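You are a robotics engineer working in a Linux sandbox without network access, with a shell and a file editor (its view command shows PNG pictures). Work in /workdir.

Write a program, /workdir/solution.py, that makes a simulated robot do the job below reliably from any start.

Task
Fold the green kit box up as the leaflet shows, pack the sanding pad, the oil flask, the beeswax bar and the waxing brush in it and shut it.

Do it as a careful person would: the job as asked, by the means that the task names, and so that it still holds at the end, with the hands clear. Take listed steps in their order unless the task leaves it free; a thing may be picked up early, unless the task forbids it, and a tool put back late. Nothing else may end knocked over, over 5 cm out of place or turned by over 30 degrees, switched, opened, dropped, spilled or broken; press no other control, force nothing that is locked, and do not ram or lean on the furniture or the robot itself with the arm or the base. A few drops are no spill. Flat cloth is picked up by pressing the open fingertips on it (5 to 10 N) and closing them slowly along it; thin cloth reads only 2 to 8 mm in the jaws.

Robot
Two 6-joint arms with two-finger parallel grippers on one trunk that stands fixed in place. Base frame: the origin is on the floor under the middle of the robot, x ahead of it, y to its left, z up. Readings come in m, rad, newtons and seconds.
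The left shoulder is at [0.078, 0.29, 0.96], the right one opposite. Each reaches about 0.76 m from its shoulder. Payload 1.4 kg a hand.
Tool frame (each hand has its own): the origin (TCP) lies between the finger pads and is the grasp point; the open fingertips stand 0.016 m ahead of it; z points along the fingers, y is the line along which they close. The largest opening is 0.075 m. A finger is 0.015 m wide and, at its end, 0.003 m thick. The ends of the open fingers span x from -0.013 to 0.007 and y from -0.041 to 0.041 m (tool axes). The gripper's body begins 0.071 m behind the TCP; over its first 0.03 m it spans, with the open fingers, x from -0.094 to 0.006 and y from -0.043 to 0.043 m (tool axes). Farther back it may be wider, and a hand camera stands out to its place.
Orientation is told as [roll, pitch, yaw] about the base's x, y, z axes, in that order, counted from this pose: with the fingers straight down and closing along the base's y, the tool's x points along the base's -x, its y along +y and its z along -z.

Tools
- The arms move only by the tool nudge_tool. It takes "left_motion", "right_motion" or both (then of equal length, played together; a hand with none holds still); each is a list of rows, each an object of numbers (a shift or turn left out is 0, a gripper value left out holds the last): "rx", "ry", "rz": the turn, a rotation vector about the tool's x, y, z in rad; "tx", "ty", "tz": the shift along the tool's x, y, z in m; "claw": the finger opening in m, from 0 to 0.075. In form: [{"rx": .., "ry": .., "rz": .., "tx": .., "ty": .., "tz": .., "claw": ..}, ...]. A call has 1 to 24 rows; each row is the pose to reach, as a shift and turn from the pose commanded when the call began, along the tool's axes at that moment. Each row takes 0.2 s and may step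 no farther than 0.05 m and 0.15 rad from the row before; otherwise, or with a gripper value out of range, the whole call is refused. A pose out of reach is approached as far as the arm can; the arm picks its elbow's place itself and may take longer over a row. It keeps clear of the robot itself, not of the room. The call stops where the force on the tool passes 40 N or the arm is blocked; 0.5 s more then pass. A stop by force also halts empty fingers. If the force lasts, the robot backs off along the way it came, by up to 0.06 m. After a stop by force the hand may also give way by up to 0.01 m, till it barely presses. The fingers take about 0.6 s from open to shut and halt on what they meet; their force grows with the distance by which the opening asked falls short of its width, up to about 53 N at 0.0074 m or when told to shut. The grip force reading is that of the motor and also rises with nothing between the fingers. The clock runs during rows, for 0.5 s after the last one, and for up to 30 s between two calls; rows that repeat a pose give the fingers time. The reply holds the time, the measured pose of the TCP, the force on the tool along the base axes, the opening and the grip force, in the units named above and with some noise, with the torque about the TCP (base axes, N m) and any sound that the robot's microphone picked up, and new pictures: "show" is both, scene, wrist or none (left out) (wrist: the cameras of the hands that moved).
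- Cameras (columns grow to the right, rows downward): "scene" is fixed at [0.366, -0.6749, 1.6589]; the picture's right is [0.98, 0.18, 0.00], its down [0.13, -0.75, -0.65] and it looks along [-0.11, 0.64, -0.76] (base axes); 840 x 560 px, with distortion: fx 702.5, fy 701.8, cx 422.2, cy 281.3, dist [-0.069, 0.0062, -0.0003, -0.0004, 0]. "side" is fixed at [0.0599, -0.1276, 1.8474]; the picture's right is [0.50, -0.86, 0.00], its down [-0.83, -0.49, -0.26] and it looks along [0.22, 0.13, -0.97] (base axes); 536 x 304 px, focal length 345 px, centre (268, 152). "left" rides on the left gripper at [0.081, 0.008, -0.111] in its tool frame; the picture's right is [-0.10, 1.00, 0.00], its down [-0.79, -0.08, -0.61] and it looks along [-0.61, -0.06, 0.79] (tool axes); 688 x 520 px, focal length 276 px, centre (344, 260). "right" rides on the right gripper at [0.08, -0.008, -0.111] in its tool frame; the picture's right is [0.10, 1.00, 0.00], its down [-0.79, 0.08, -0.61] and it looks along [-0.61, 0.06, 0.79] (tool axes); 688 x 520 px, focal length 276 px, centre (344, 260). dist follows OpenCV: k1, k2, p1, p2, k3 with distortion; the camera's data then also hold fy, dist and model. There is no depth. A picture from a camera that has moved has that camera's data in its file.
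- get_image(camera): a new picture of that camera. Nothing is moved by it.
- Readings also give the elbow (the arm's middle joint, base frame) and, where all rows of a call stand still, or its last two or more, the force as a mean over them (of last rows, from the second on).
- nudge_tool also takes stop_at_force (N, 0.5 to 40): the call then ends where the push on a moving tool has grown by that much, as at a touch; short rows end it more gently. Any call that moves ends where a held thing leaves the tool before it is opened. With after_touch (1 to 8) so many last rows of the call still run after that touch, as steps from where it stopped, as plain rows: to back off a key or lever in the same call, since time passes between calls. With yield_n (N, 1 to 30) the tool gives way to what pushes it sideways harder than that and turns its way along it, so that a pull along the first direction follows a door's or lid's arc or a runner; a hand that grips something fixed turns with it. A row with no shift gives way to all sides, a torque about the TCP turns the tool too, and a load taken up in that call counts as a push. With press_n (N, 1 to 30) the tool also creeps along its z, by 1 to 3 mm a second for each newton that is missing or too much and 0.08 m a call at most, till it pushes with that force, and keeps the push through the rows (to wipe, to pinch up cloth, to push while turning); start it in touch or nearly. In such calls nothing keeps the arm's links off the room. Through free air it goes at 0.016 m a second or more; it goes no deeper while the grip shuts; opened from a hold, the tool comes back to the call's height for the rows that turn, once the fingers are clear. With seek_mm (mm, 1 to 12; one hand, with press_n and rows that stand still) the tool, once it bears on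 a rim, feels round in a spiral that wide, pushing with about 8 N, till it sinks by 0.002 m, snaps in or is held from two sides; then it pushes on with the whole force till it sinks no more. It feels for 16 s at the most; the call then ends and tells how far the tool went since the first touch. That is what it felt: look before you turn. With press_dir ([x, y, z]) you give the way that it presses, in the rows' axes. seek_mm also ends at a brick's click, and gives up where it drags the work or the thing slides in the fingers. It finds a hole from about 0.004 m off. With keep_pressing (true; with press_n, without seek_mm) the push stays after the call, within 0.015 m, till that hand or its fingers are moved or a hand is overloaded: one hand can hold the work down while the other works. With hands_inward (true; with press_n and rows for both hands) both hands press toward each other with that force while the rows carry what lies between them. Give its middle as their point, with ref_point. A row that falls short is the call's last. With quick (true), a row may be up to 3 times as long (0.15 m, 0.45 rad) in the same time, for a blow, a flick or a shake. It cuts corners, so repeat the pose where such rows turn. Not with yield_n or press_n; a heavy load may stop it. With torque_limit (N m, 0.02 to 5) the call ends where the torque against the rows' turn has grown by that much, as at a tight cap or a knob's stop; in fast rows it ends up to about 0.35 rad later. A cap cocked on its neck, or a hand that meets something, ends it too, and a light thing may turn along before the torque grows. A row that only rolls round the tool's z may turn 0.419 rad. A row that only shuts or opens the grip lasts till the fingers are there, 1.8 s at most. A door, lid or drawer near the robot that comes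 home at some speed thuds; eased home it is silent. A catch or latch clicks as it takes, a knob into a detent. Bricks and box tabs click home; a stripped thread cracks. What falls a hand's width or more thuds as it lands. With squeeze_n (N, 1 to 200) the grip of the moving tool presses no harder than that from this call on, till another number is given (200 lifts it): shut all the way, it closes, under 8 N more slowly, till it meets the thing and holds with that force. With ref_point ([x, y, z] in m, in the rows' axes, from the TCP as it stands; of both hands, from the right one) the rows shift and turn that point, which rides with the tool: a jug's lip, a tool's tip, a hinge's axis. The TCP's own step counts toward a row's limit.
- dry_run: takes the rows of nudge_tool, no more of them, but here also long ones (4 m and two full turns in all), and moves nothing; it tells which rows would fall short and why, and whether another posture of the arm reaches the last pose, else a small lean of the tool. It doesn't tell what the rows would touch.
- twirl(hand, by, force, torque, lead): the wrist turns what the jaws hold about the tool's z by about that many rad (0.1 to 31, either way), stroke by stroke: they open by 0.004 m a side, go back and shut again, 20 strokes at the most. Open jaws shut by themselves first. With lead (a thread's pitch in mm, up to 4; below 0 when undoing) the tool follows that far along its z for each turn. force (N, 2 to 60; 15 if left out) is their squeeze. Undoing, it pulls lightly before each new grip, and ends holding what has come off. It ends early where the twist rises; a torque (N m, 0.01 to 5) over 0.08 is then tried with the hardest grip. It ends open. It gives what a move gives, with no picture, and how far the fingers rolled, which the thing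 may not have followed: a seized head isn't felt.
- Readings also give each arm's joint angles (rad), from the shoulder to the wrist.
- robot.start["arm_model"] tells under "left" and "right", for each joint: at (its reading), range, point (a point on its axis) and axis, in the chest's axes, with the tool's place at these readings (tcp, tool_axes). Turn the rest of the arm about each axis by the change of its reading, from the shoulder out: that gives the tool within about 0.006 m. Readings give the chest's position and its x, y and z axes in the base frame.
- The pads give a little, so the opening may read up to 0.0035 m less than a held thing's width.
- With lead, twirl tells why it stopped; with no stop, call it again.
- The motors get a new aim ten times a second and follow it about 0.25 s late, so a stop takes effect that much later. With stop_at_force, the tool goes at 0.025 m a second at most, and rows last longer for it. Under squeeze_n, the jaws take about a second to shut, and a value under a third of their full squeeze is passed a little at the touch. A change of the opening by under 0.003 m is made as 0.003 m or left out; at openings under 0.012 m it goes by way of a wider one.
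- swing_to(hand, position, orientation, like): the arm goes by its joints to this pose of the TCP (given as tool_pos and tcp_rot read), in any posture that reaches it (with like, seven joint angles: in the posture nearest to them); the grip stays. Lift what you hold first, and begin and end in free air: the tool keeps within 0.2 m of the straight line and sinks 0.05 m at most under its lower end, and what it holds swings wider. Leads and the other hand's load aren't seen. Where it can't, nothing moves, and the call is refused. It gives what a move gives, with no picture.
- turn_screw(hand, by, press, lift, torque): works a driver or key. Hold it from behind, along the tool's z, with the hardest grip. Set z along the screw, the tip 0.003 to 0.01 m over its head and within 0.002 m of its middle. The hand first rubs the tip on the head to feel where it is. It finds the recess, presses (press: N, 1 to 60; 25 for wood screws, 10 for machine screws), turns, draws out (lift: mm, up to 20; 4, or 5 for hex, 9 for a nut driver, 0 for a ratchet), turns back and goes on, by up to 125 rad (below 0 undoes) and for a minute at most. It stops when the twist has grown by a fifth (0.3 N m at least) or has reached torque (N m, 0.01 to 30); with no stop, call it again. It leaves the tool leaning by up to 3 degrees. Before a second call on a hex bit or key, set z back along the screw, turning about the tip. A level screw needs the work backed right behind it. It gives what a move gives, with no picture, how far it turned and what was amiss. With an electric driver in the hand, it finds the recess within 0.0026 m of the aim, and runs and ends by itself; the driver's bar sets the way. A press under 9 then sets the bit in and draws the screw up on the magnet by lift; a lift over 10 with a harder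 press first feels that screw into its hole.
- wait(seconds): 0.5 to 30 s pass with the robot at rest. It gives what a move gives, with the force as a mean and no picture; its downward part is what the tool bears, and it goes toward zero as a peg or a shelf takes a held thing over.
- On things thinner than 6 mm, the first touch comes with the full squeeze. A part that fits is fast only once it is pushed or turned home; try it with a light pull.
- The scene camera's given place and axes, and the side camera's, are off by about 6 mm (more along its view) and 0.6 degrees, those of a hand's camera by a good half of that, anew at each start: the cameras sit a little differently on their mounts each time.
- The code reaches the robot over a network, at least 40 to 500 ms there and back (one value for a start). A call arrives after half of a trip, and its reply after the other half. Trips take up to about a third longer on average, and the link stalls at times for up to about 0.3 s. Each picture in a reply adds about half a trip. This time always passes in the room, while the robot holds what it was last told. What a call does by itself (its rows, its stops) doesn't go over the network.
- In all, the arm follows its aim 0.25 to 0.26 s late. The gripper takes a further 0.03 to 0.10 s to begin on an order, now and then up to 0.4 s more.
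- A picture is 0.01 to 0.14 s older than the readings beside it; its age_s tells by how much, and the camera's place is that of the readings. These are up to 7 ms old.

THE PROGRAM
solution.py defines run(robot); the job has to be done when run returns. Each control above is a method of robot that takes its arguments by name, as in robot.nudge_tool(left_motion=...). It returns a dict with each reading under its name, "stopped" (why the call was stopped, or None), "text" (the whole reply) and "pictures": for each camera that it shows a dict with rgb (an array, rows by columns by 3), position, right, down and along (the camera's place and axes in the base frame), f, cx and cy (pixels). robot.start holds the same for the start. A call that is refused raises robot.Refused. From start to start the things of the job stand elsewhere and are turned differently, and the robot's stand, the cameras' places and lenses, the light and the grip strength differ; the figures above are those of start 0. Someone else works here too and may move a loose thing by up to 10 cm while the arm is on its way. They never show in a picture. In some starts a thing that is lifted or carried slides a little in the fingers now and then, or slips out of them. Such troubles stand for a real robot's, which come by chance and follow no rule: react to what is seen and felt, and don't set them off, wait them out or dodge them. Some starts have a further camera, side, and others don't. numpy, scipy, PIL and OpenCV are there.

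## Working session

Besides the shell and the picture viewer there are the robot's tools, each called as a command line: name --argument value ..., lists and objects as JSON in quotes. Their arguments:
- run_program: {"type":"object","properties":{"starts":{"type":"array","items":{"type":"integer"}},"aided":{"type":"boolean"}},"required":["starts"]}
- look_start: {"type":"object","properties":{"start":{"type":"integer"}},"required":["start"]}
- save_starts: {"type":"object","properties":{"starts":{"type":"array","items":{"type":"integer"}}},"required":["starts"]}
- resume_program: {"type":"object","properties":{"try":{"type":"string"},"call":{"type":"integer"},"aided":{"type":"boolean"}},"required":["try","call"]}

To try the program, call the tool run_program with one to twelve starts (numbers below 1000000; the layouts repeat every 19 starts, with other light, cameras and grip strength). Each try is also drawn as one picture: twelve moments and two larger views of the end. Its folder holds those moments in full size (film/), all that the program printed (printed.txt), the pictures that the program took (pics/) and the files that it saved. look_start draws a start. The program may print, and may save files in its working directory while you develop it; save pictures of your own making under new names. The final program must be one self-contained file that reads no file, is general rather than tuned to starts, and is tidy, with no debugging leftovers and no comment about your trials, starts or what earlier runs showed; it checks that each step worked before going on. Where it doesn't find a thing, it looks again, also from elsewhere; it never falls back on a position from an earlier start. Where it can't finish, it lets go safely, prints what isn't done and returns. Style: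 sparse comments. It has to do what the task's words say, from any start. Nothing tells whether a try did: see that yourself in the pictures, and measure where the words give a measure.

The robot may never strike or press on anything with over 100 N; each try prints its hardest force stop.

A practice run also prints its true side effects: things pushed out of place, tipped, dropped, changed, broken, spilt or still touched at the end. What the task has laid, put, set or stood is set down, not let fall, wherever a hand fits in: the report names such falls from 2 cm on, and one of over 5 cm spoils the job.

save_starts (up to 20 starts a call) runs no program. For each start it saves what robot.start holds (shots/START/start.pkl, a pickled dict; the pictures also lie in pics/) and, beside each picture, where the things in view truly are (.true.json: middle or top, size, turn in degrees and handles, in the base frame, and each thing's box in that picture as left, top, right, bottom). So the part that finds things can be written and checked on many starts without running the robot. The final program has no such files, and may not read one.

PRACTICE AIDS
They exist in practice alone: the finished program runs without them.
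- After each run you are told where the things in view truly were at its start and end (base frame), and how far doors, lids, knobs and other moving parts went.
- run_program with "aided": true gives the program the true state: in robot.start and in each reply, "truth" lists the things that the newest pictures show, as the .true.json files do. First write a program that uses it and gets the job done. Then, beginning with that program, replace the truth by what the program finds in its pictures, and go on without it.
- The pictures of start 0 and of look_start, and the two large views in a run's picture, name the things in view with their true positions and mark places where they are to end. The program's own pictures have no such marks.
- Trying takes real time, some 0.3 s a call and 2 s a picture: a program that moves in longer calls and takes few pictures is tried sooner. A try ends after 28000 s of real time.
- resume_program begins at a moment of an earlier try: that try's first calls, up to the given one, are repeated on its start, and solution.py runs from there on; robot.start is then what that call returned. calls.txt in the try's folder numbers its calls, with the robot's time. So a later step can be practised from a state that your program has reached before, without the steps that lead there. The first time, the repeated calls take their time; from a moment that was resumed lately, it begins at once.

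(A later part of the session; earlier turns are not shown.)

```bash
cd /workdir && ls && wc -c src/*.py && cat src/shut.py
```

```text
__pycache__
lg.sh
mk.sh
old
pics
pl.sh
res.sh
runs
sheet.py
shots
sim.py
solution.py
src
start0
sum.sh
tmp
tr.sh
  5762 src/arm.py
  3858 src/box.py
  1503 src/caldata.py
  9726 src/dev.py
 19804 src/eye.py
 25578 src/fold.py
  2282 src/geo.py
  6601 src/items.py
  6695 src/job.py
  3177 src/kin.py
   351 src/p1.py
    36 src/p2.py
 15599 src/pack.py
  5337 src/place.py
 18477 src/rig.py
  8894 src/shut.py
  8303 src/survey.py
141983 total


# ---------------------------------------------------------------- shutting
SHUT = {'back wall': 88, 'lid': 94, 'flap': 86}
TUCKED = 107  # the flap's angle at which it clears the front wall
LID_SHAPES = ([{'back wall': wall, 'lid': lid, 'flap': 55} for wall, lid in product(range(13, 88, 10), range(0, 70, 10))]
              + [{**SHUT, 'lid': lid, 'flap': 55 if lid < 70 else 90} for lid in (54, 60, 66, 72, 78, 83, 88)] + [SHUT])


def shut_lid(rig, span=0.07, ajar=150):
    """One hand pushes the lid over and holds it ajar, its second finger behind the back wall. The other holds the tray, then tucks the flap in."""
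    wall, lid, kept = (rig.box.angles[name] for name in ('back wall', 'lid', 'flap'))
    rest = wall + lid

    def state(box, total, flap=kept):
        upright = min(89, wall + (total - rest) * np.interp(lid, (0, 40), (0.88, 0.7)))
        return box.folded({'back wall': upright, 'lid': total - upright, 'flap': flap})

    def push(option, box, total, back=0.0, tucking=None):
        along, tilt, lean, roll, least = option
        now = state(box, total)
        H, bent = now.crease('lid'), now.angles['lid']
        slant = np.clip(193 - total, least, np.interp(total, (60, 110), (tilt, 45)))
        R = hand_axes(now.crease('back wall'), -slant, lean, roll)
        side = np.sign(-R[:, 1] @ now.crease('back wall')[:3, 0])
        abreast = (span * np.sin(rad(now.angles['back wall'] + slant)) - 0.001) / np.sin(rad(max(30, bent)))
        reach = np.interp(total, (45, 95, 135, 148), (0.118, span - 0.013, span - 0.013, min(abreast, span - 0.004)))
        T, (out, _) = against(now, 'lid', R, along, PANELS['lid'].length - reach, side, back, flank=total < 65)
        claw = np.interp(total, (60, 100), (0, span))
        moment, forward = resistance('lid', bent, lid), np.interp(total, (135, 148), (0, 2))
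        if tucking:
            moment -= tucking.push @ np.cross(tip_of(tucking.T) - H[:3, 3], H[:3, 1])
            forward -= tucking.push @ box.pose[:3, 1]
        raising = resistance('back wall', now.angles['back wall'], wall) / (out + PANELS['back wall'].length * np.cos(rad(bent)))
        turning = max(0.0, moment / out, raising * (total < 135)) * (back <= 0)
        point = (0.002, side * claw / 2 * (turning - forward) / (turning + forward + 1e-9), TIP_Z)
        return Step(T @ frame(p=(0, -side * claw / 2, 0)), claw, turning * now.frames['lid'][:3, 2] + forward * box.pose[:3, 1], point, now)

    def tuck(option, total, flap, back=0.0):
        along, tilt, lean, roll = option
        now = state(rig.box, total, flap)
        T, _ = against(now, 'flap', hand_axes(now.crease('front wall'), -tilt, lean, roll), along, 0.014, back=back, flank=False)
        return Step(T, 0.0, now.frames['flap'][:3, 2] * resistance('flap', flap, kept) / 0.03, box=now)

    def lower(first, last):
        marks = [first] + [mark for mark in (55, 80, 100, 118, 133) if first + 6 < mark < last - 3] + [last]
        for a, b in zip(marks, marks[1:]) if last > first else ():
            rig.send({hand: [push(option, rig.box, total) for total in np.linspace(a, b, int((b - a) / 5) + 2)[1:]]})
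            rig.trace(hand, push(option, rig.box, b))
            rig.arms[hand].make_up(0.5, 3)
            rig.sight.expect({name: state(rig.box, b).angles[name] for name in ('back wall', 'lid')}, 4)

    def steps_of(option):
        return [push(option, rig.box, rest, 0.012)] + [push(option, rig.box, total) for total in (45, 65, 90, 120, 150, 170) if total > rest]

    options = [((along / 0.03) ** 2 + ((tilt - 50) / 15) ** 2 + (lean / 25) ** 2 + (least - 23) / 8, (along, tilt, lean, roll, least))
               for along, tilt, lean, roll, least in product((0, 0.025, -0.025), (50, 40, 62), (0, 15, -15, 30, -30), (0, 180), (23, 31))]
    hand, option = assign(rig, 'shut the lid', options, steps_of)
    helper, ajar, way = other(hand), max(ajar, rest), rig.box.pose[:3, 1]
    options = [((along / 0.025) ** 2 + ((tilt - 35) / 20) ** 2 + (lean / 30) ** 2 + (roll % 90 != 0) * 0.3 + rig.tries * rig.dice.random(), (along, tilt, lean, roll))
               for along, tilt, lean, roll in product((0, 0.02, -0.02), (45, 35, 25, 15, 5), (0, 15, -15, 30, -30, 42, -42), range(0, 360, 45))]
    poke, cost = rig.choose(helper, options, lambda o: [tuck(o, ajar, kept, 0.012), tuck(o, 165, TUCKED)], rig.swept(hand, steps_of(option)[-2:]), 400)
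    if poke is None:
        raise Setback('no way to tuck the flap in')
    say(f'{helper[0]} tuck', poke, f'cost {cost:.1f}')

    if rest < 130:
        hold_rim(rig, helper, [push(option, rig.box, total) for total in (rest, 130, 143)])
    approach(rig, hand, lambda: steps_of(option)[0].T, steps_of(option)[0].claw)
    lower(rest, 143)
    let_go(rig)
    rig.travel(helper, shifted(tuck(poke, ajar, kept, 0.012).T, 0.04 * way), 0.0)
    lower(max(143, rest - 1), ajar)
    held = rig.box
    rig.sight.loosen(0.006)
    rig.look('scene', helper)
    seen = rig.box.angles['back wall'] + rig.box.angles['lid']
    rig.follow(helper, [tuck(poke, seen, kept, back) for back in (0.012, 0.004, 0.0)], limit=3)
    stages = [(seen, flap) for flap in np.linspace(kept, TUCKED - 8, 4)[1:]] + [(total, TUCKED) for total in (max(seen, 152), 155, 158, 161, 164, 166, 168) if total >= seen]
    for total, flap in stages:
        tucking = tuck(poke, total, flap)
        pushing_on = push(option, held, total + ajar - seen, tucking=tucking)
        for _ in range(3 if total < 160 else 1):
            rig.send({helper: [tucking], hand: [pushing_on]})
            rig.trace(helper, tucking)
            rig.trace(hand, pushing_on)
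            behind = (tip_of(rig.arms[helper].pose) - tip_of(tucking.T)) @ way
            rig.arms[hand].make_up(0.4, 4)
            if total > 163 or not rig.arms[helper].make_up(0.7, 9) or behind < 0.002 or flap < TUCKED:
                break
    last = push(option, held, total + 2 + ajar - seen)
    rig.ease(helper, [Step(shifted(tucking.T, d * (way + 0.5 * EZ)), None, part * tucking.push) for d, part in ((0, 0.5), (0.002, 0), (0.015, 0), (0.03, 0), (0.05, 0))], along={hand: [last]})
    rig.trace(hand, last)
    rig.ease(hand, [Step(shifted(last.T, d * (EZ - way))) for d in (0, 0.005, 0.012, 0.025, 0.045)])
    rig.sight.expect({**SHUT, 'lid': 82}, 4)


def hold_rim(rig, hand, steps):
    """Holds the tray down, clear of the other hand's steps. The fingers' sloping backs lie across the front wall, so that they can't slip off."""
    ahead, (real, told) = deg(np.arctan2(*rig.box.pose[1::-1, 1])), rig.swept(other(hand), steps)
    options = [((along / 0.04) ** 2 + (swing / 25) ** 2 + ((lean - 40) / 8) ** 2 + rig.tries * rig.dice.random(), ('wall top', (0.018, along), ahead + swing, lean, 0))
               for along, swing, lean in product((0, 0.03, -0.03), (0, 15, -15, 30, -30, 42, -42), (40, 33, 46))]
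    hold, cost = rig.choose(hand, options, lambda o: hold_steps(rig.box, o), (np.vstack([real, swept_card([step.box for step in steps])]), told), 400)
    if hold is None:
        raise Setback('no way to hold the tray')
    say(f'{hand[0]} hold', hold, f'cost {cost:.1f}')
    take_hold(rig, hand, hold)


def press_lid(rig):
    """Presses a lid home that stands ajar with its flap inside."""
    rest = rig.box.angles['lid']

    def pressing(option, angle, down=0.0, lift=0.0):
        now = rig.box.folded({'lid': angle})
        step = hold_steps(now, option, down)[0]
        return Step(shifted(step.T, lift * EZ), 0.0, step.push, step.point, now)

    options = [pair for hand in HANDS for pair in hold_options(hand, rig.box, [('lid', (out, along)) for out in (0.11, 0.085) for along in (0, 0.03, -0.03)])]
    hand, option = assign(rig, 'press the lid', options, lambda o: [pressing(o, rest, 0, 0.015), pressing(o, 94, 12)])
    rig.travel(hand, pressing(option, rest, 0, 0.025).T, 0.0)
    rig.send({hand: [pressing(option, angle, 4) for angle in np.linspace(rest, 94, 5)] + [pressing(option, 94, down) for down in (8, 12 + 2 * rig.tries)]}, rest=1)
    rig.trace(hand, pressing(option, 94))
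    rig.ease(hand, [pressing(option, 94, down) for down in (8, 4)] + [pressing(option, 94, 0, lift) for lift in (0, 0.02, 0.05)])


def see_lid(rig):
    """With the hands away, measures how the lid stands by the box's outline: from the fixed cameras, then also from near by."""
    rig.clear()
    pictures = rig.pictures(*ALL_CAMERAS)
    rig.sight.match_outline(pictures, LID_SHAPES)
    target, hand = apply(rig.box.pose, (0, 0, 0.05)), HANDS[int(rig.box.pose[1, 3] < 0)]

    def poorness(C):
        way = unit(target - C[:3, 3]) @ rig.box.pose[:3, :3]
        return 15 * abs(way[2] + 0.6) + 6 * abs(way[1])
    with suppress(Setback):
        look_at(rig, hand, target, poorness, (0.12, 0.17))
        rig.sight.match_outline(pictures + rig.pictures(hand, 'scene'), LID_SHAPES)
    rig.worker = hand
    rig.checked([LID_SHAPES], 0, 0)
```

```bash
cd /workdir && cat src/box.py && cat old/ctx15/shut.py
```

```text
# ---------------------------------------------------------------- the box
# Flat, in mm: the base's middle is the origin, the front wall lies toward +y and the lid toward -y.
TABLE = 0.74
CARD = 0.003


def panel_table():
    """For each panel: its parent, a point of its crease, the way it runs from there, and its outline."""
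    def rect(x0, x1, y0, y1):
        return [(x0, y0), (x1, y0), (x1, y1), (x0, y1)]
    wing = [(87.1, -134), (96, -136), (105.5, -142.3), (114.5, -152.8), (123.3, -166.5), (131.8, -183), (131.8, -242.4), (87.1, -259.5)]
    ear = [(95, 70.8), (142.6, 70.8), (142.6, 112), (132.7, 131), (95, 131)]
    table = {
        'base': (None, (0, 0), (1, 0), rect(-91.5, 91.5, -74.1, 74.1)),
        'front wall': ('base', (0, 74.1), (0, 1), rect(-92.8, 92.8, 74.1, 127)),
        'wall top': ('front wall', (0, 127), (0, 1), rect(-88.8, 88.8, 127, 134)),
        'inner wall': ('wall top', (0, 134), (0, 1), [(-88.6, 134), (88.6, 134), (85.3, 186), (-85.3, 186)]),
        'back wall': ('base', (0, -74.1), (0, -1), rect(-91.8, 91.8, -127.1, -74.1)),
        'lid': ('back wall', (0, -127.1), (0, -1), rect(-87.3, 87.3, -264.9, -127.1)),
        'flap': ('lid', (0, -264.9), (0, -1), [(-82, -264.9), (82, -264.9), (71.5, -309.4), (-71.5, -309.4)])}
    for s, name in ((1, 'left'), (-1, 'right')):
        table[name + ' side'] = ('base', (91.5 * s, 0), (s, 0), rect(91.5 * s, 144.6 * s, -72.2, 72.2))
        table[name + ' wing'] = ('lid', (87.1 * s, -212), (s, 0), [(x * s, y) for x, y in wing])
        for t, end in ((1, 'front'), (-1, 'back')):
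            table[f'{name} {end} ear'] = (name + ' side', (118.8 * s, 70.8 * t), (0, t), [(x * s, y * t) for x, y in ear])
    return table


class Panel:
    """Its own frame lies in the crease, x running out along the card and z out of its inner face."""

    def __init__(self, parent, pivot, out, outline):
        self.parent = parent
        self.flat = frame(np.c_[[*out, 0], [-out[1], out[0], 0], EZ], np.r_[pivot, 1.5] / 1000)
        self.outline = apply(inv(self.flat), np.c_[outline, np.full(len(outline), 1.5)] / 1000)
        self.low, self.high = self.outline.min(0) - EZ * CARD / 2, self.outline.max(0) + EZ * CARD / 2
        self.length, self.width = self.high[0], self.high[1] - self.low[1]


PANELS = {name: Panel(*entry) for name, entry in panel_table().items()}
LINKS = {name: inv(PANELS[p.parent].flat) @ p.flat if p.parent else p.flat for name, p in PANELS.items()}
SIDES = ('left side', 'right side')
FRONT = ('front wall', 'wall top', 'inner wall')
LOCKED = {'front wall': 90, 'wall top': 85, 'inner wall': 95, 'left side': 89, 'right side': 89, 'left front ear': 90, 'right front ear': 90}


def bend(angle):
    c, s = np.cos(rad(angle)), np.sin(rad(angle))
    return frame([[c, 0, -s], [0, 1, 0], [s, 0, c]])


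def kept_angle(angle):
    """What a crease keeps of a fold."""
    return max(0.0, 0.56 * (angle - 12), 0.65 * angle - 14.4)


class Box:
    def __init__(self, pose, angles=None):
        self.pose, self.angles = pose, dict(angles or dict.fromkeys(PANELS, 0.0))
        self.frames = {}
        for name, panel in PANELS.items():
            self.frames[name] = self.frames.get(panel.parent, pose) @ LINKS[name] @ bend(self.angles[name])

    def folded(self, angles):
        return Box(self.pose, {**self.angles, **angles})

    def moved(self, pose):
        return Box(pose, self.angles)

    def crease(self, name):
        return self.frames[PANELS[name].parent] @ LINKS[name]

    def gaps(self, spheres, names=PANELS):
        out = np.full(len(spheres), 1.0)
        for name in names:
            F, panel = self.frames[name], PANELS[name]
            p = (spheres[:, :3] - F[:3, 3]) @ F[:3, :3]
            out = np.minimum(out, np.linalg.norm(p - np.clip(p, panel.low, panel.high), axis=1))
        return out - spheres[:, 3]


# ---------------------------------------------------------------- shutting
SHUT = {'back wall': 88, 'lid': 94, 'flap': 86}
LID_SHAPES = ([{'back wall': wall, 'lid': lid, 'flap': 55} for wall, lid in product(range(13, 88, 10), range(0, 70, 10))]
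              + [{**SHUT, 'lid': lid, 'flap': 55 if lid < 70 else 90} for lid in (54, 60, 66, 72, 78, 83, 88)] + [SHUT])


def shut_lid(rig, holds, span=0.07, pin=0.01):
    """One hand pushes the lid over and holds it ajar on both fingertips, the other tucks the flap in."""
    wall, lid, kept = (rig.box.angles[name] for name in ('back wall', 'lid', 'flap'))
    # A lid that is bent already is pushed at its crease till the back wall stands, or its wings would sweep the ears along.
    rest, bent = wall + lid, lid > 27 and wall < 75
    start = max(135, 92 + lid) if bent else rest

    def state(total, flap=kept):
        upright = min(wall + total - rest, np.interp(total, (140, 160), (90, 87)))
        return rig.box.folded({'back wall': upright, 'lid': total - upright, 'flap': flap})

    def push(option, total, back=0.0, more=0.0):
        along, tilt, lean, roll, low, last = option
        now = state(total)
        R = hand_axes(now.crease('back wall'), min(-last, max(total - 180, np.interp(total, (60, 110), (-tilt, -low)))), lean, roll)
        side = np.sign(-R[:, 1] @ now.crease('back wall')[:3, 0])
        overlap = np.interp(total, (45, 95), (0.02, PANELS['lid'].length - span - pin))
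        T, (out, _) = against(now, 'lid', R, along, overlap, side, back, flank=total < 65)
        claw = np.interp(total, (60, 100, 164, 170), (0, span, span, span * (not last)))
        inward = now.frames['lid'][:3, 2]
        pinning = np.interp(total - 180 + low, (0, 10), (0, 9))
        turning = max(0.0, resistance('lid', total, rest) - pinning * pin) / (out + PANELS['back wall'].length * (total < 90)) + more
        point = (0.002, side * claw / 2 * (turning - pinning) / (turning + pinning + 1e-9), TIP_Z)
        return Step(T @ frame(p=(0, -side * claw / 2, 0)), claw, turning * inward + pinning * unit(inward - EZ), point, now)

    def prop(option, angle, back=0.0):
        along, tilt, lean, roll, low, _ = option
        now = rig.box.folded({'back wall': angle})
        R = hand_axes(now.crease('back wall'), -np.interp(angle + lid, (60, 110), (tilt, low)), lean, roll)
        T, _ = against(now, 'lid', R, along, PANELS['lid'].length - pin - 0.004, back=back, flank=False)
        return Step(T, 0.0, (back <= 0) * 4 * now.frames['back wall'][:3, 2], box=now)

    def steps_of(option):
        first = [prop(option, wall, 0.012), prop(option, 90)] if bent else [push(option, rest, 0.012)]
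        return first + [push(option, total) for total in (45, 65, 90, 120, 145, 165, 180) if total > start]

    def tuck(option, total, flap, back=0.0):
        along, tilt, lean, roll = option
        now = state(total, flap)
        T, _ = against(now, 'flap', hand_axes(now.crease('front wall'), -tilt, lean, roll), along, 0.014, back=back, flank=False)
        return Step(T, 0.0, now.frames['flap'][:3, 2] * resistance('flap', flap, kept) / 0.03, box=now)

    def lower(*totals, more=0.0):
        rig.send({hand: [push(option, total, more=more) for total in totals]})
        rig.trace(hand, push(option, totals[-1]))
        rig.sight.expect({name: state(totals[-1]).angles[name] for name in ('back wall', 'lid')}, 4)

    options = [((along / 0.03) ** 2 + ((tilt - 50) / 15) ** 2 + (lean / 25) ** 2 + ((45 - low) / 8) ** 2 + last / 10, (along, tilt, lean, roll, low, last))
               for along, tilt, lean, roll, low, last in product((0, 0.025, -0.025), (50, 40, 62), (0, 15, -15, 30, -30), (0, 180), (45, 38), (0, 10, 20))]
    hand, option = assign(rig, 'shut the lid', options, steps_of, holds)
    helper, way = other(hand), rig.box.crease('front wall')[:3, 0]
    options = [((along / 0.025) ** 2 + ((tilt - 35) / 20) ** 2 + (lean / 30) ** 2 + (roll % 90 != 0) * 0.3 + rig.tries * rig.dice.random(), (along, tilt, lean, roll))
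               for along, tilt, lean, roll in product((0, 0.02, -0.02), (45, 35, 25, 15, 5), (0, 15, -15, 30, -30, 42, -42), range(0, 360, 45))]
    grip, cost = rig.choose(helper, options, lambda o: [tuck(o, 155, kept, 0.012), tuck(o, 160, 100)], rig.swept(hand, [push(option, a) for a in (155, 165)]), 400)
    if grip is None:
        raise Trouble('no way to tuck the flap in')
    say(f'{helper[0]} tuck', grip, f'cost {cost:.1f}')

    approach(rig, hand, lambda: steps_of(option)[0].T, steps_of(option)[0].claw)
    if bent:
        rig.follow(hand, [prop(option, angle) for angle in np.linspace(wall, 90, 7)], limit=4)
        upright, spread = prop(option, 90), push(option, start)
        rig.send({hand: [Step(between(upright.T, spread.T, t), t * span, upright.push) for t in np.linspace(0, 1, 6)]})
    marks = [start] + [a for a in (55, 80, 100, 120, 133) if a > start + 6] + [145]
    for a, b in zip(marks, marks[1:]):
        lower(*np.linspace(a, b, int(abs(b - a) / 5) + 2)[1:])
        rig.arms[hand].make_up(0.5, 2)
    let_go(rig)
    rig.travel(helper, shifted(tuck(grip, 155, kept, 0.012).T, 0.04 * way), 0.0)
    lower(148, 151, 153, 155)
    rig.sight.loosen(0.006)
    rig.look('scene', helper)
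    ajar = rig.box.angles['back wall'] + rig.box.angles['lid'] - 155
    rig.follow(helper, [tuck(grip, 155 + ajar, kept, back) for back in (0.012, 0.004, 0.0)], limit=3)
    for total, flap in zip((155, 155, 155, 156, 158, 161, 164), (kept + 12, 78, 88, 97, 101, 100, 99)):
        tucking = tuck(grip, total + ajar * (total < 157), flap)
        rig.send({helper: [tucking], hand: [push(option, total, more=2 * (total > 157))]})
        rig.trace(helper, tucking)
        rig.arms[helper].make_up(0.6, 4)
    rig.ease(helper, [Step(shifted(tucking.T, d * (way + 0.5 * EZ))) for d in (0, 0.005, 0.015, 0.03, 0.05)])
    lower(168, 172, 176, 180, more=4)
    last = push(option, 182, more=10)
    rig.ease(hand, [last])
    rig.trace(hand, last)
    rig.send({hand: [Step(last.T, None, part * last.push, last.point) for part in (0.6, 0.3, 0)] + [Step(shifted(last.T, z * EZ)) for z in (0.01, 0.03, 0.06)]})
    rig.sight.expect(SHUT, 4)


def press_lid(rig):
    """Presses a lid home that stands ajar with its flap inside."""
    rest = rig.box.angles['lid']

    def pressing(option, angle, down=0.0, lift=0.0):
        now = rig.box.folded({'lid': angle})
        step = hold_steps(now, option, down)[0]
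        return Step(shifted(step.T, lift * EZ), 0.0, step.push, step.point, now)

    spots = [('lid', (out, along)) for out in (0.11, 0.085) for along in (0, 0.03, -0.03)]
    plans = {hand: rig.choose(hand, hold_options(hand, rig.box, spots), lambda o: [pressing(o, rest, 0, 0.015), pressing(o, 94, 12)], rig.spheres(other(hand)))
             for hand in HANDS}
    hand = rig.worker = min(HANDS, key=lambda hand: plans[hand][1])
    option = plans[hand][0]
    if option is None:
        raise Setback('no way to press the lid')
    rig.travel(hand, pressing(option, rest, 0, 0.025).T, 0.0)
    rig.send({hand: [pressing(option, angle, 4) for angle in np.linspace(rest, 94, 5)] + [pressing(option, 94, down) for down in (8, 12 + 3 * rig.tries)]}, rest=1)
    rig.trace(hand, pressing(option, 94))
    rig.ease(hand, [pressing(option, 94, down) for down in (8, 4)] + [pressing(option, 94, 0, lift) for lift in (0, 0.02, 0.05)])


def see_lid(rig):
    """With the hands away, measures how the lid stands by the box's outline: from the fixed cameras, then also from near by."""
    rig.clear()
    pictures = rig.pictures(*ALL_CAMERAS)
    rig.sight.match_outline(pictures, LID_SHAPES)
    target, hand = apply(rig.box.pose, (0, 0, 0.05)), HANDS[int(rig.box.pose[1, 3] < 0)]

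    def poorness(C):
        way = unit(target - C[:3, 3]) @ rig.box.pose[:3, :3]
        return 15 * abs(way[2] + 0.6) + 6 * abs(way[1])
    with suppress(Setback):
        look_at(rig, hand, target, poorness, (0.12, 0.17))
        rig.sight.match_outline(pictures + rig.pictures(hand, 'scene'), LID_SHAPES)
    rig.worker = hand
    rig.checked([LID_SHAPES], 0, 0)
```

```bash
cd /workdir && cat src/rig.py
```

```text
# ---------------------------------------------------------------- moving
HOPELESS = 60


class Trouble(Exception):
    pass


class Setback(Trouble):
    pass


class Step:
    """A pose of the hand, with its opening, the force that it pushes with, and the box as it then stands.

    Where the work can give way in one direction only, that is its normal, and load is the force expected along it.
    The fingers may touch the work for the exempt length from their tips; the rest should keep some more room if spare is given.
    """

    def __init__(self, T, claw=None, push=np.zeros(3), point=(0, 0, TIP_Z), box=None, normal=None, load=0.0, exempt=0.05, spare=0.0):
        self.T, self.claw, self.push, self.point, self.box = T, claw, push, point, box
        self.normal, self.load, self.exempt, self.spare = normal, load, exempt, spare


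def tip_of(T):
    return apply(T, (0, 0, TIP_Z))


def stand_gap(spheres):
    return gaps_to_block(spheres[:-5], np.eye(4), (-0.3, -0.5, 0), (0.15, 0.5, 0.89)).min() - 0.026


def pierces(box, poses, width):
    """Whether a finger goes through the card on its way along the poses."""
    tips = np.array([apply(T, [(0.002, side * width / 2, z) for side in (1, -1) for z in (TIP_Z, -0.01, -0.04)]) for T in poses])
    return first_hit(box, tips[:-1].reshape(-1, 3), tips[1:].reshape(-1, 3), -1).min() < 1


def other(hand):
    return HANDS[hand == 'left']


class Rig:
    def __init__(self, robot):
        self.robot, self.reply = robot, robot.start
        self.arms = {hand: Arm(hand, robot.start) for hand in HANDS}
        self.sight = Sight(self.arms, robot.start['pictures'])
        self.leaflet = frame(p=(2, 0, 0))
        self.span = self.carrying = self.wanted = None
        self.items = {}
        self.clicks = 0
        self.holder = self.holding = self.held = None
        self.worker, self.tries = 'right', 0
        self.dice = np.random.default_rng(0)

    def note(self, reply):
        self.reply = reply
        for arm in self.arms.values():
            arm.read(reply)
        self.clicks += reply['text'].count('click')

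    @property
    def box(self):
        return self.sight.box

    def pictures(self, *cameras):
        out = []
        for name in cameras:
            if name in HANDS or name in self.sight.mounts:
                data = self.robot.get_image(camera=name)['pictures'][name]
                if name in HANDS:
                    self.arms[name].q = ik(name, cam_pose(data) @ inv(self.arms[name].mount))[0]
                out.append(self.sight.prepare(name, data))
                if name in HANDS and name != self.holder:
                    self.sight.drift(name)
                    self.sight.see_fingers(out[-1])
        return out

    def look(self, *cameras):
        """Brings the estimate up to date; False if the box isn't seen where it should be."""
        return max(self.sight.fit(picture) for picture in self.pictures(*cameras)) > 0.6

    def send(self, paths, rest=0, again=3, may_stop=False, **options):
        """Plays the steps of one or both hands; after a harmless stop it takes them up again. False if it may stop, and did."""
        if not all(self.arms[hand].reaches(step.T) for hand, path in paths.items() for step in path):
            raise Setback('a pose is out of reach')
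        rows, origins, first = [], [], {hand: self.arms[hand].cmd for hand in paths}
        last = first
        for i in range(max(map(len, paths.values())) + rest):
            steps = {hand: path[min(i, len(path) - 1)] for hand, path in paths.items()}
            goal = {hand: self.arms[hand].command(step) for hand, step in steps.items()}
            parts = max(len(line(last[hand], goal[hand], 0.048, 0.145)) for hand in paths)
            rows += [{hand: (between(last[hand], goal[hand], (j + 1) / parts), steps[hand].claw) for hand in paths} for j in range(parts)]
            last, origins = goal, origins + [i] * parts
        for k in range(0, len(rows), 24):
            motions = {hand + '_motion': self.arms[hand].rows([row[hand] for row in rows[k:k + 24]]) for hand in paths}
            try:
                reply = self.robot.nudge_tool(**motions, **options)
            except self.robot.Refused as why:
                for arm in self.arms.values():
                    arm.resync(self.reply)
                raise Setback(why)
            self.note(reply)
            if reply['stopped']:
                for arm in self.arms.values():
                    arm.resync(reply)
                stop = re.search(r'row (\d+) \((\w+) hand\): (the held thing left)?', reply['stopped'])
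                harmless = again and stop and (stop[3] and not self.carrying or stop[2] == self.holder and again > 2)
                if not (harmless or may_stop):
                    self.holder = None
                    raise Setback(reply['stopped'])
                if self.holder and self.holder not in paths:
                    self.send({self.holder: [self.holding]}, again=2)
                if not harmless:
                    return False
                done = origins[min(k + int(stop[1]), len(rows)) - 1]
                return self.send({hand: path[done:] or path[-1:] for hand, path in paths.items()}, max(rest, 1), again - 1, may_stop, **options)
            short = re.search(r'(\w+) hand out of reach.*?row (\d+).*?short by ([\d.]+) m and ([\d.]+) rad', reply['text'])
            if short:
                end, by = k + int(short[2]) - 1, float(short[3]) + 0.2 * float(short[4])
                for hand in paths:
                    A, B = rows[end - 1][hand][0] if end else first[hand], rows[end][hand][0]
                    whole = np.linalg.norm(B[:3, 3] - A[:3, 3]) + 0.2 * np.linalg.norm(logm(A[:3, :3].T @ B[:3, :3]))
                    self.arms[hand].cmd = between(B, A, min(1.0, by / (whole + 1e-9)) * (hand == short[1]))
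                if by > 0.03 or not again or short[1] == self.holder:
                    raise Setback(f'the {short[1]} hand fell short of a pose')
                self.reset(short[1])
                left = {hand: path[origins[end] + 1:] for hand, path in paths.items() if path[origins[end] + 1:]}
                return not left or self.send(left, rest, again - 1, may_stop, **options)
        for hand in paths:
            if np.linalg.norm(tip_of(self.arms[hand].pose) - tip_of(self.arms[hand].goal)) > 0.04:
                raise Setback(f'the {hand} hand did not go where it was told')
        return True

    def reset(self, hand):
        """Gives the arm's aim anew, as a pose in the room."""
        position, turned = self.reply[hand + '_tool_pos'], self.reply[hand + '_tcp_rot']
        try:
            reply = self.robot.swing_to(hand=hand, position=list(position), orientation=list(turned), like=list(self.reply[hand + '_joint angles']))
        except self.robot.Refused:
            return
        for name in HANDS if reply['stopped'] else [hand]:
            self.arms[name].resync(reply if reply['stopped'] else self.reply)
        self.note(reply)

    def withdraw(self, hand, by=0.04, claw=None):
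        """Draws the hand up and back."""
        T = self.arms[hand].goal
        way = unit(EZ - T[:3, 2])
        self.send({hand: [Step(self.raised(hand, shifted(T, d * way), 0), claw) for d in np.arange(1, 4) * by / 3]})

    def rise(self, hand):
        """Lets go and lifts the hand straight up."""
        arm, self.carrying = self.arms[hand], None
        with suppress(Setback):
            self.send({hand: [Step(arm.goal, max(0.03, arm.width + 0.012))]}, rest=2, squeeze_n=200)
            self.ease(hand, [Step(self.raised(hand, arm.goal, height)) for height in (0.02, 0.04, 0.06, 0.08)], rows=2)
        self.reset(hand)

    def clear(self):
        """Takes both hands away from the work, whatever they were at."""
        order = sorted(HANDS, key=lambda hand: hand == self.holder)
        self.holder, self.carrying, self.wanted, self.sight.tipped = None, None, None, False
        for hand in order:
            arm = self.arms[hand]
            arm.bias, arm.fade, arm.aim = np.zeros(6), np.zeros(6), arm.q
            with suppress(Setback):
                self.send({hand: [Step(arm.goal, arm.width + 0.012 if arm.width > 0.0008 else None)]}, rest=2, squeeze_n=200)
                self.withdraw(hand, 0.06)
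        for hand in order:
            for _ in range(3):
                with suppress(Setback):
                    self.reset(hand)
                    self.travel(hand, home_pose(hand))
                    break

    def move(self, hand, T, claw=None, step=0.03, **options):
        self.send({hand: [Step(P, claw) for P in line(self.arms[hand].goal, T, step)]}, **options)

    def follow(self, hand, steps, limit=14.0, gain=0.7, patience=0):
        """Goes step by step against a load, making up for what the soft joints fall short. With patience, a step that lags is repeated harder."""
        arm = self.arms[hand]
        free, extra = arm.bias, 0.0
        for step in steps:
            aim = apply(step.T, step.point)
            way = unit(aim - apply(arm.goal, step.point) + 1e-9) if step.normal is None else step.normal
            for left in range(patience, -1, -1):
                if step.normal is not None:
                    force = np.clip(0.7 * step.load + extra, 0, limit)
                    arm.bias = free + arm.yielding(arm.q, force * way, step.point)
                self.send({hand: [step]})
                self.trace(hand, step)
                behind, give = (aim - apply(arm.pose, step.point)) @ way, arm.yielding(arm.q, way, step.point)
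                more = gain * behind / (give ** 2 @ STIFFNESS)
                again = left and behind > 0.004
                boost = max(0.0, 0.8 - more) if again else 0.0
                if step.normal is None:
                    arm.bias = arm.bias + boost * give
                    again = arm.make_up(gain, limit) and again
                else:
                    extra, again = force - 0.7 * step.load + more + boost, again and force < limit
                if not again:
                    break

    def trace(self, hand, step):
        pass

    def ease(self, hand, steps, rows=5, along=(), **options):
        """Goes through the steps while giving up what follow has made up. The other hand's steps may go along."""
        arm = self.arms[hand]
        arm.fade = arm.bias / rows
        self.send({hand: steps, **dict(along)}, max(0, rows - len(steps)), **options)
        arm.bias, arm.fade = np.zeros(6), np.zeros(6)

    # ------------------------------------------------------------ choosing how to hold the hand
    def spheres(self, hand):
        """Where the arm is, and where it is told to be."""
        arm = self.arms[hand]
        return arm_spheres(hand, arm.pose, arm.width, arm.q), arm_spheres(hand, arm.cmd, arm.width, ik(hand, arm.cmd)[0])

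    def step_spheres(self, hand, step, q):
        arm = self.arms[hand]
        width = arm.width if step.claw is None else step.claw
        real, force = arm_spheres(hand, step.T, width, q), step.push + (0 if step.normal is None else step.load * step.normal)
        if not force.any():
            return real, real, 0.0
        offsets = arm.yielding(q, force, step.point)
        overload = arm.overload(q, offsets)
        aim = q + offsets / max(1.0, overload)
        beyond = np.maximum(np.maximum(Q_LOW - aim, aim - Q_HIGH), 0).max()
        return real, arm_spheres(hand, fk(hand, aim), width, aim), (max(0, overload - 0.8) / 0.25) ** 2 + (beyond / 0.05) ** 2

    def swept(self, hand, steps):
        real, told, _ = zip(*(self.step_spheres(hand, step, self.arms[hand].joints_for(step.T)[0]) for step in steps))
        return np.vstack(real), np.vstack(told)

    def reach_cost(self, hand, T):
        q, short = self.arms[hand].joints_for(T)
        over = np.maximum(np.maximum(Q_LOW - q, q - Q_HIGH) + rad(12), 0) / rad(6)
        return (over ** 4).sum() + (max(0, short + 0.04) / 0.018) ** 4, q

    def room_cost(self, hand, step, q, rival, free=False):
        """How near the arm comes to the furniture, the work, the other arm and its own strength; free: the fingertips count too."""
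        S, told, strain = self.step_spheres(hand, step, q)
        box = step.box or self.box
        want = np.clip(0.2 * SETBACK - 0.006, 0.015 if free else -1, 0.025)
        near = (SETBACK > step.exempt) | free
        gaps = {'table': (S[:, 2] - S[:, 3] - TABLE - want)[near],
                'leaflet': gaps_to_block(S, self.leaflet, (0, -0.2, 0), (0.05, 0.23, 0.31)) - np.maximum(want, 0.004),
                'stand': 2 * min(stand_gap(S), stand_gap(told) - 0.004),
                'box': (box.gaps(S) - want * 0.7 - step.spare)[near],
                'items': self.item_gaps(S) - np.maximum(want * 0.7, 0.002) - step.spare / 2}
        if rival:
            gaps['arm'] = min(gaps_between(S, rival[0]).min() - 0.016, gaps_between(told, rival[1]).min() - 0.026)
        if free and self.carrying and self.carrying[0] == hand:
            load = np.c_[apply(step.T, self.carrying[1]), np.full(len(self.carrying[1]), 0.015)]
            gaps['load'] = np.minimum(box.gaps(load), self.item_gaps(load)) - step.spare
        self.tight = {name: np.min(gap) for name, gap in gaps.items()}
        return strain + sum((max(0, -gap) / 0.006) ** 3 for gap in self.tight.values())

    def item_gaps(self, spheres):
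        return np.min([np.ones(len(spheres))] + [gaps_to_block(spheres, F, ITEMS[name].low, ITEMS[name].high)
                                                 for name, F in self.items.items() if name != self.wanted], 0)

    def cost(self, hand, steps, rival, ceiling=np.inf, free=False):
        reach = [self.reach_cost(hand, step.T) for step in steps]
        worst = max(c for c, _ in reach) + sum(np.abs(a[1] - b[1]).max() > 2.5 for a, b in zip(reach, reach[1:])) * 100
        room = 0.0
        for step, (_, q) in zip(steps, reach):
            if worst + room >= ceiling:
                break
            room = max(room, self.room_cost(hand, step, q, rival, free))
        return worst + room

    def choose(self, hand, options, steps_of, rival=None, ceiling=HOPELESS, free=False):
        """Of (dislike, option) pairs, the option whose steps are best in reach and clear, and its cost."""
        best, pick = ceiling, None
        for dislike, option in sorted(options, key=lambda pair: pair[0]):
            if dislike >= best:
                break
            cost = dislike + self.cost(hand, steps_of(option), rival, best - dislike, free)
            if cost < best:
                best, pick = cost, option
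        return pick, best

    # ------------------------------------------------------------ through free air
    def joint_path(self, hand, poses):
        arm = self.arms[hand]
        qs = [arm.joints_for(T)[0] for T in poses]
        out = []
        for a, b in zip(qs, qs[1:]):
            count = int(np.abs(b - a).max() / 0.055) + 1
            out += [arm.true_pose(a + (b - a) * (i + 1) / count, np.zeros(6)) for i in range(count)]
        return out

    def raised(self, hand, T, height):
        """The pose lifted till the fingertips are that high over the table, drawn in as far as the reach needs."""
        T = shifted(T, EZ * max(0, TABLE + height - apply(T, (0, 0, TIP_Z))[2]))
        inward = unit((BASES[hand] - T[:3, 3]) * [1, 1, 0])
        for _ in range(12):
            q, short = self.arms[hand].joints_for(T)
            if short < -0.01:
                break
            T = shifted(T, 0.01 * inward)
        return self.arms[hand].true_pose(np.clip(q, Q_LOW + 0.04, Q_HIGH - 0.04), np.zeros(6))

    def route(self, hand, T, claw):
        """The clearest of some ways to the pose: out from where the hand is, over, and in."""
        arm, rival = self.arms[hand], self.spheres(other(hand))
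        here, best, opening = arm.goal, (np.inf, None), arm.width if claw is None else claw
        ways = [(height * 8 + 0.7 * by_home + 6 * (out + into), height, by_home, out, into)
                for height, by_home, out, into in product((0.08, 0.11, 0.145, 0.18, 0.23, 0.28), (0, 1, 2), (0, 0.05), (0, 0.05))]
        for dislike, height, by_home, out, into in sorted(ways):
            if dislike >= best[0] or best[0] < 3:
                break
            start, end = here @ frame(p=-out * EZ), T @ frame(p=-into * EZ)
            top, over = self.raised(hand, start, height), self.raised(hand, end, height)
            via = [self.raised(hand, home_pose(hand), height)] * (by_home == 2) + [self.raised(hand, between(top, over, 0.5) @ frame(p=-0.1 * EZ), height)] * (by_home == 1)
            legs = [self.joint_path(hand, poses) for poses in ([here] + line(here, start, 0.015) + line(start, top, 0.015), [top] + via + [over],
                                                               [over] + line(over, end, 0.015) + line(end, T, 0.015))]
            legs = [[Step(P, claw if i else None) for P in leg] for i, leg in enumerate(legs)]
            path = [here] + [step.T for leg in legs for step in leg]
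            dislike += 15 * (pierces(self.box, path[:len(legs[0]) + 1], arm.width) or pierces(self.box, path[len(legs[0]):], opening))
            cost = dislike
            for step in legs[1] + legs[0] + legs[2]:
                away = min(np.linalg.norm(tip_of(step.T) - tip_of(P)) for P in (here, T))
                step.spare = np.interp(away, (0.045, 0.1), (0, 0.016))
                room = self.room_cost(hand, step, arm.joints_for(step.T)[0], rival, away > 0.045) * (1 if away > 0.045 else 0.3)
                cost = max(cost, dislike + room + 1000 * (not arm.reaches(step.T)))
                if cost >= best[0]:
                    break
            else:
                best = cost, legs
        return best

    def park(self, hand):
        if np.linalg.norm(self.arms[hand].goal - home_pose(hand)) > 0.05:
            self.travel(hand, home_pose(hand))

    def travel(self, hand, T, claw=None):
        self.travel_cost, legs = self.route(hand, T, claw)
        steps = [Step(self.arms[hand].goal)]
        for leg, gap in zip(legs, (0.018, 0.03, 0.015)):
            for step in leg:
                if len(line(steps[-1].T, step.T, gap, 3.3 * gap)) > 1:
                    steps.append(step)
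            steps.append(leg[-1])
        self.send({hand: steps[1:] + [Step(T, claw)]})


def home_pose(hand):
    return frame(DOWN, (0.32, 0.41 if hand == 'left' else -0.38, TABLE + 0.19))
```

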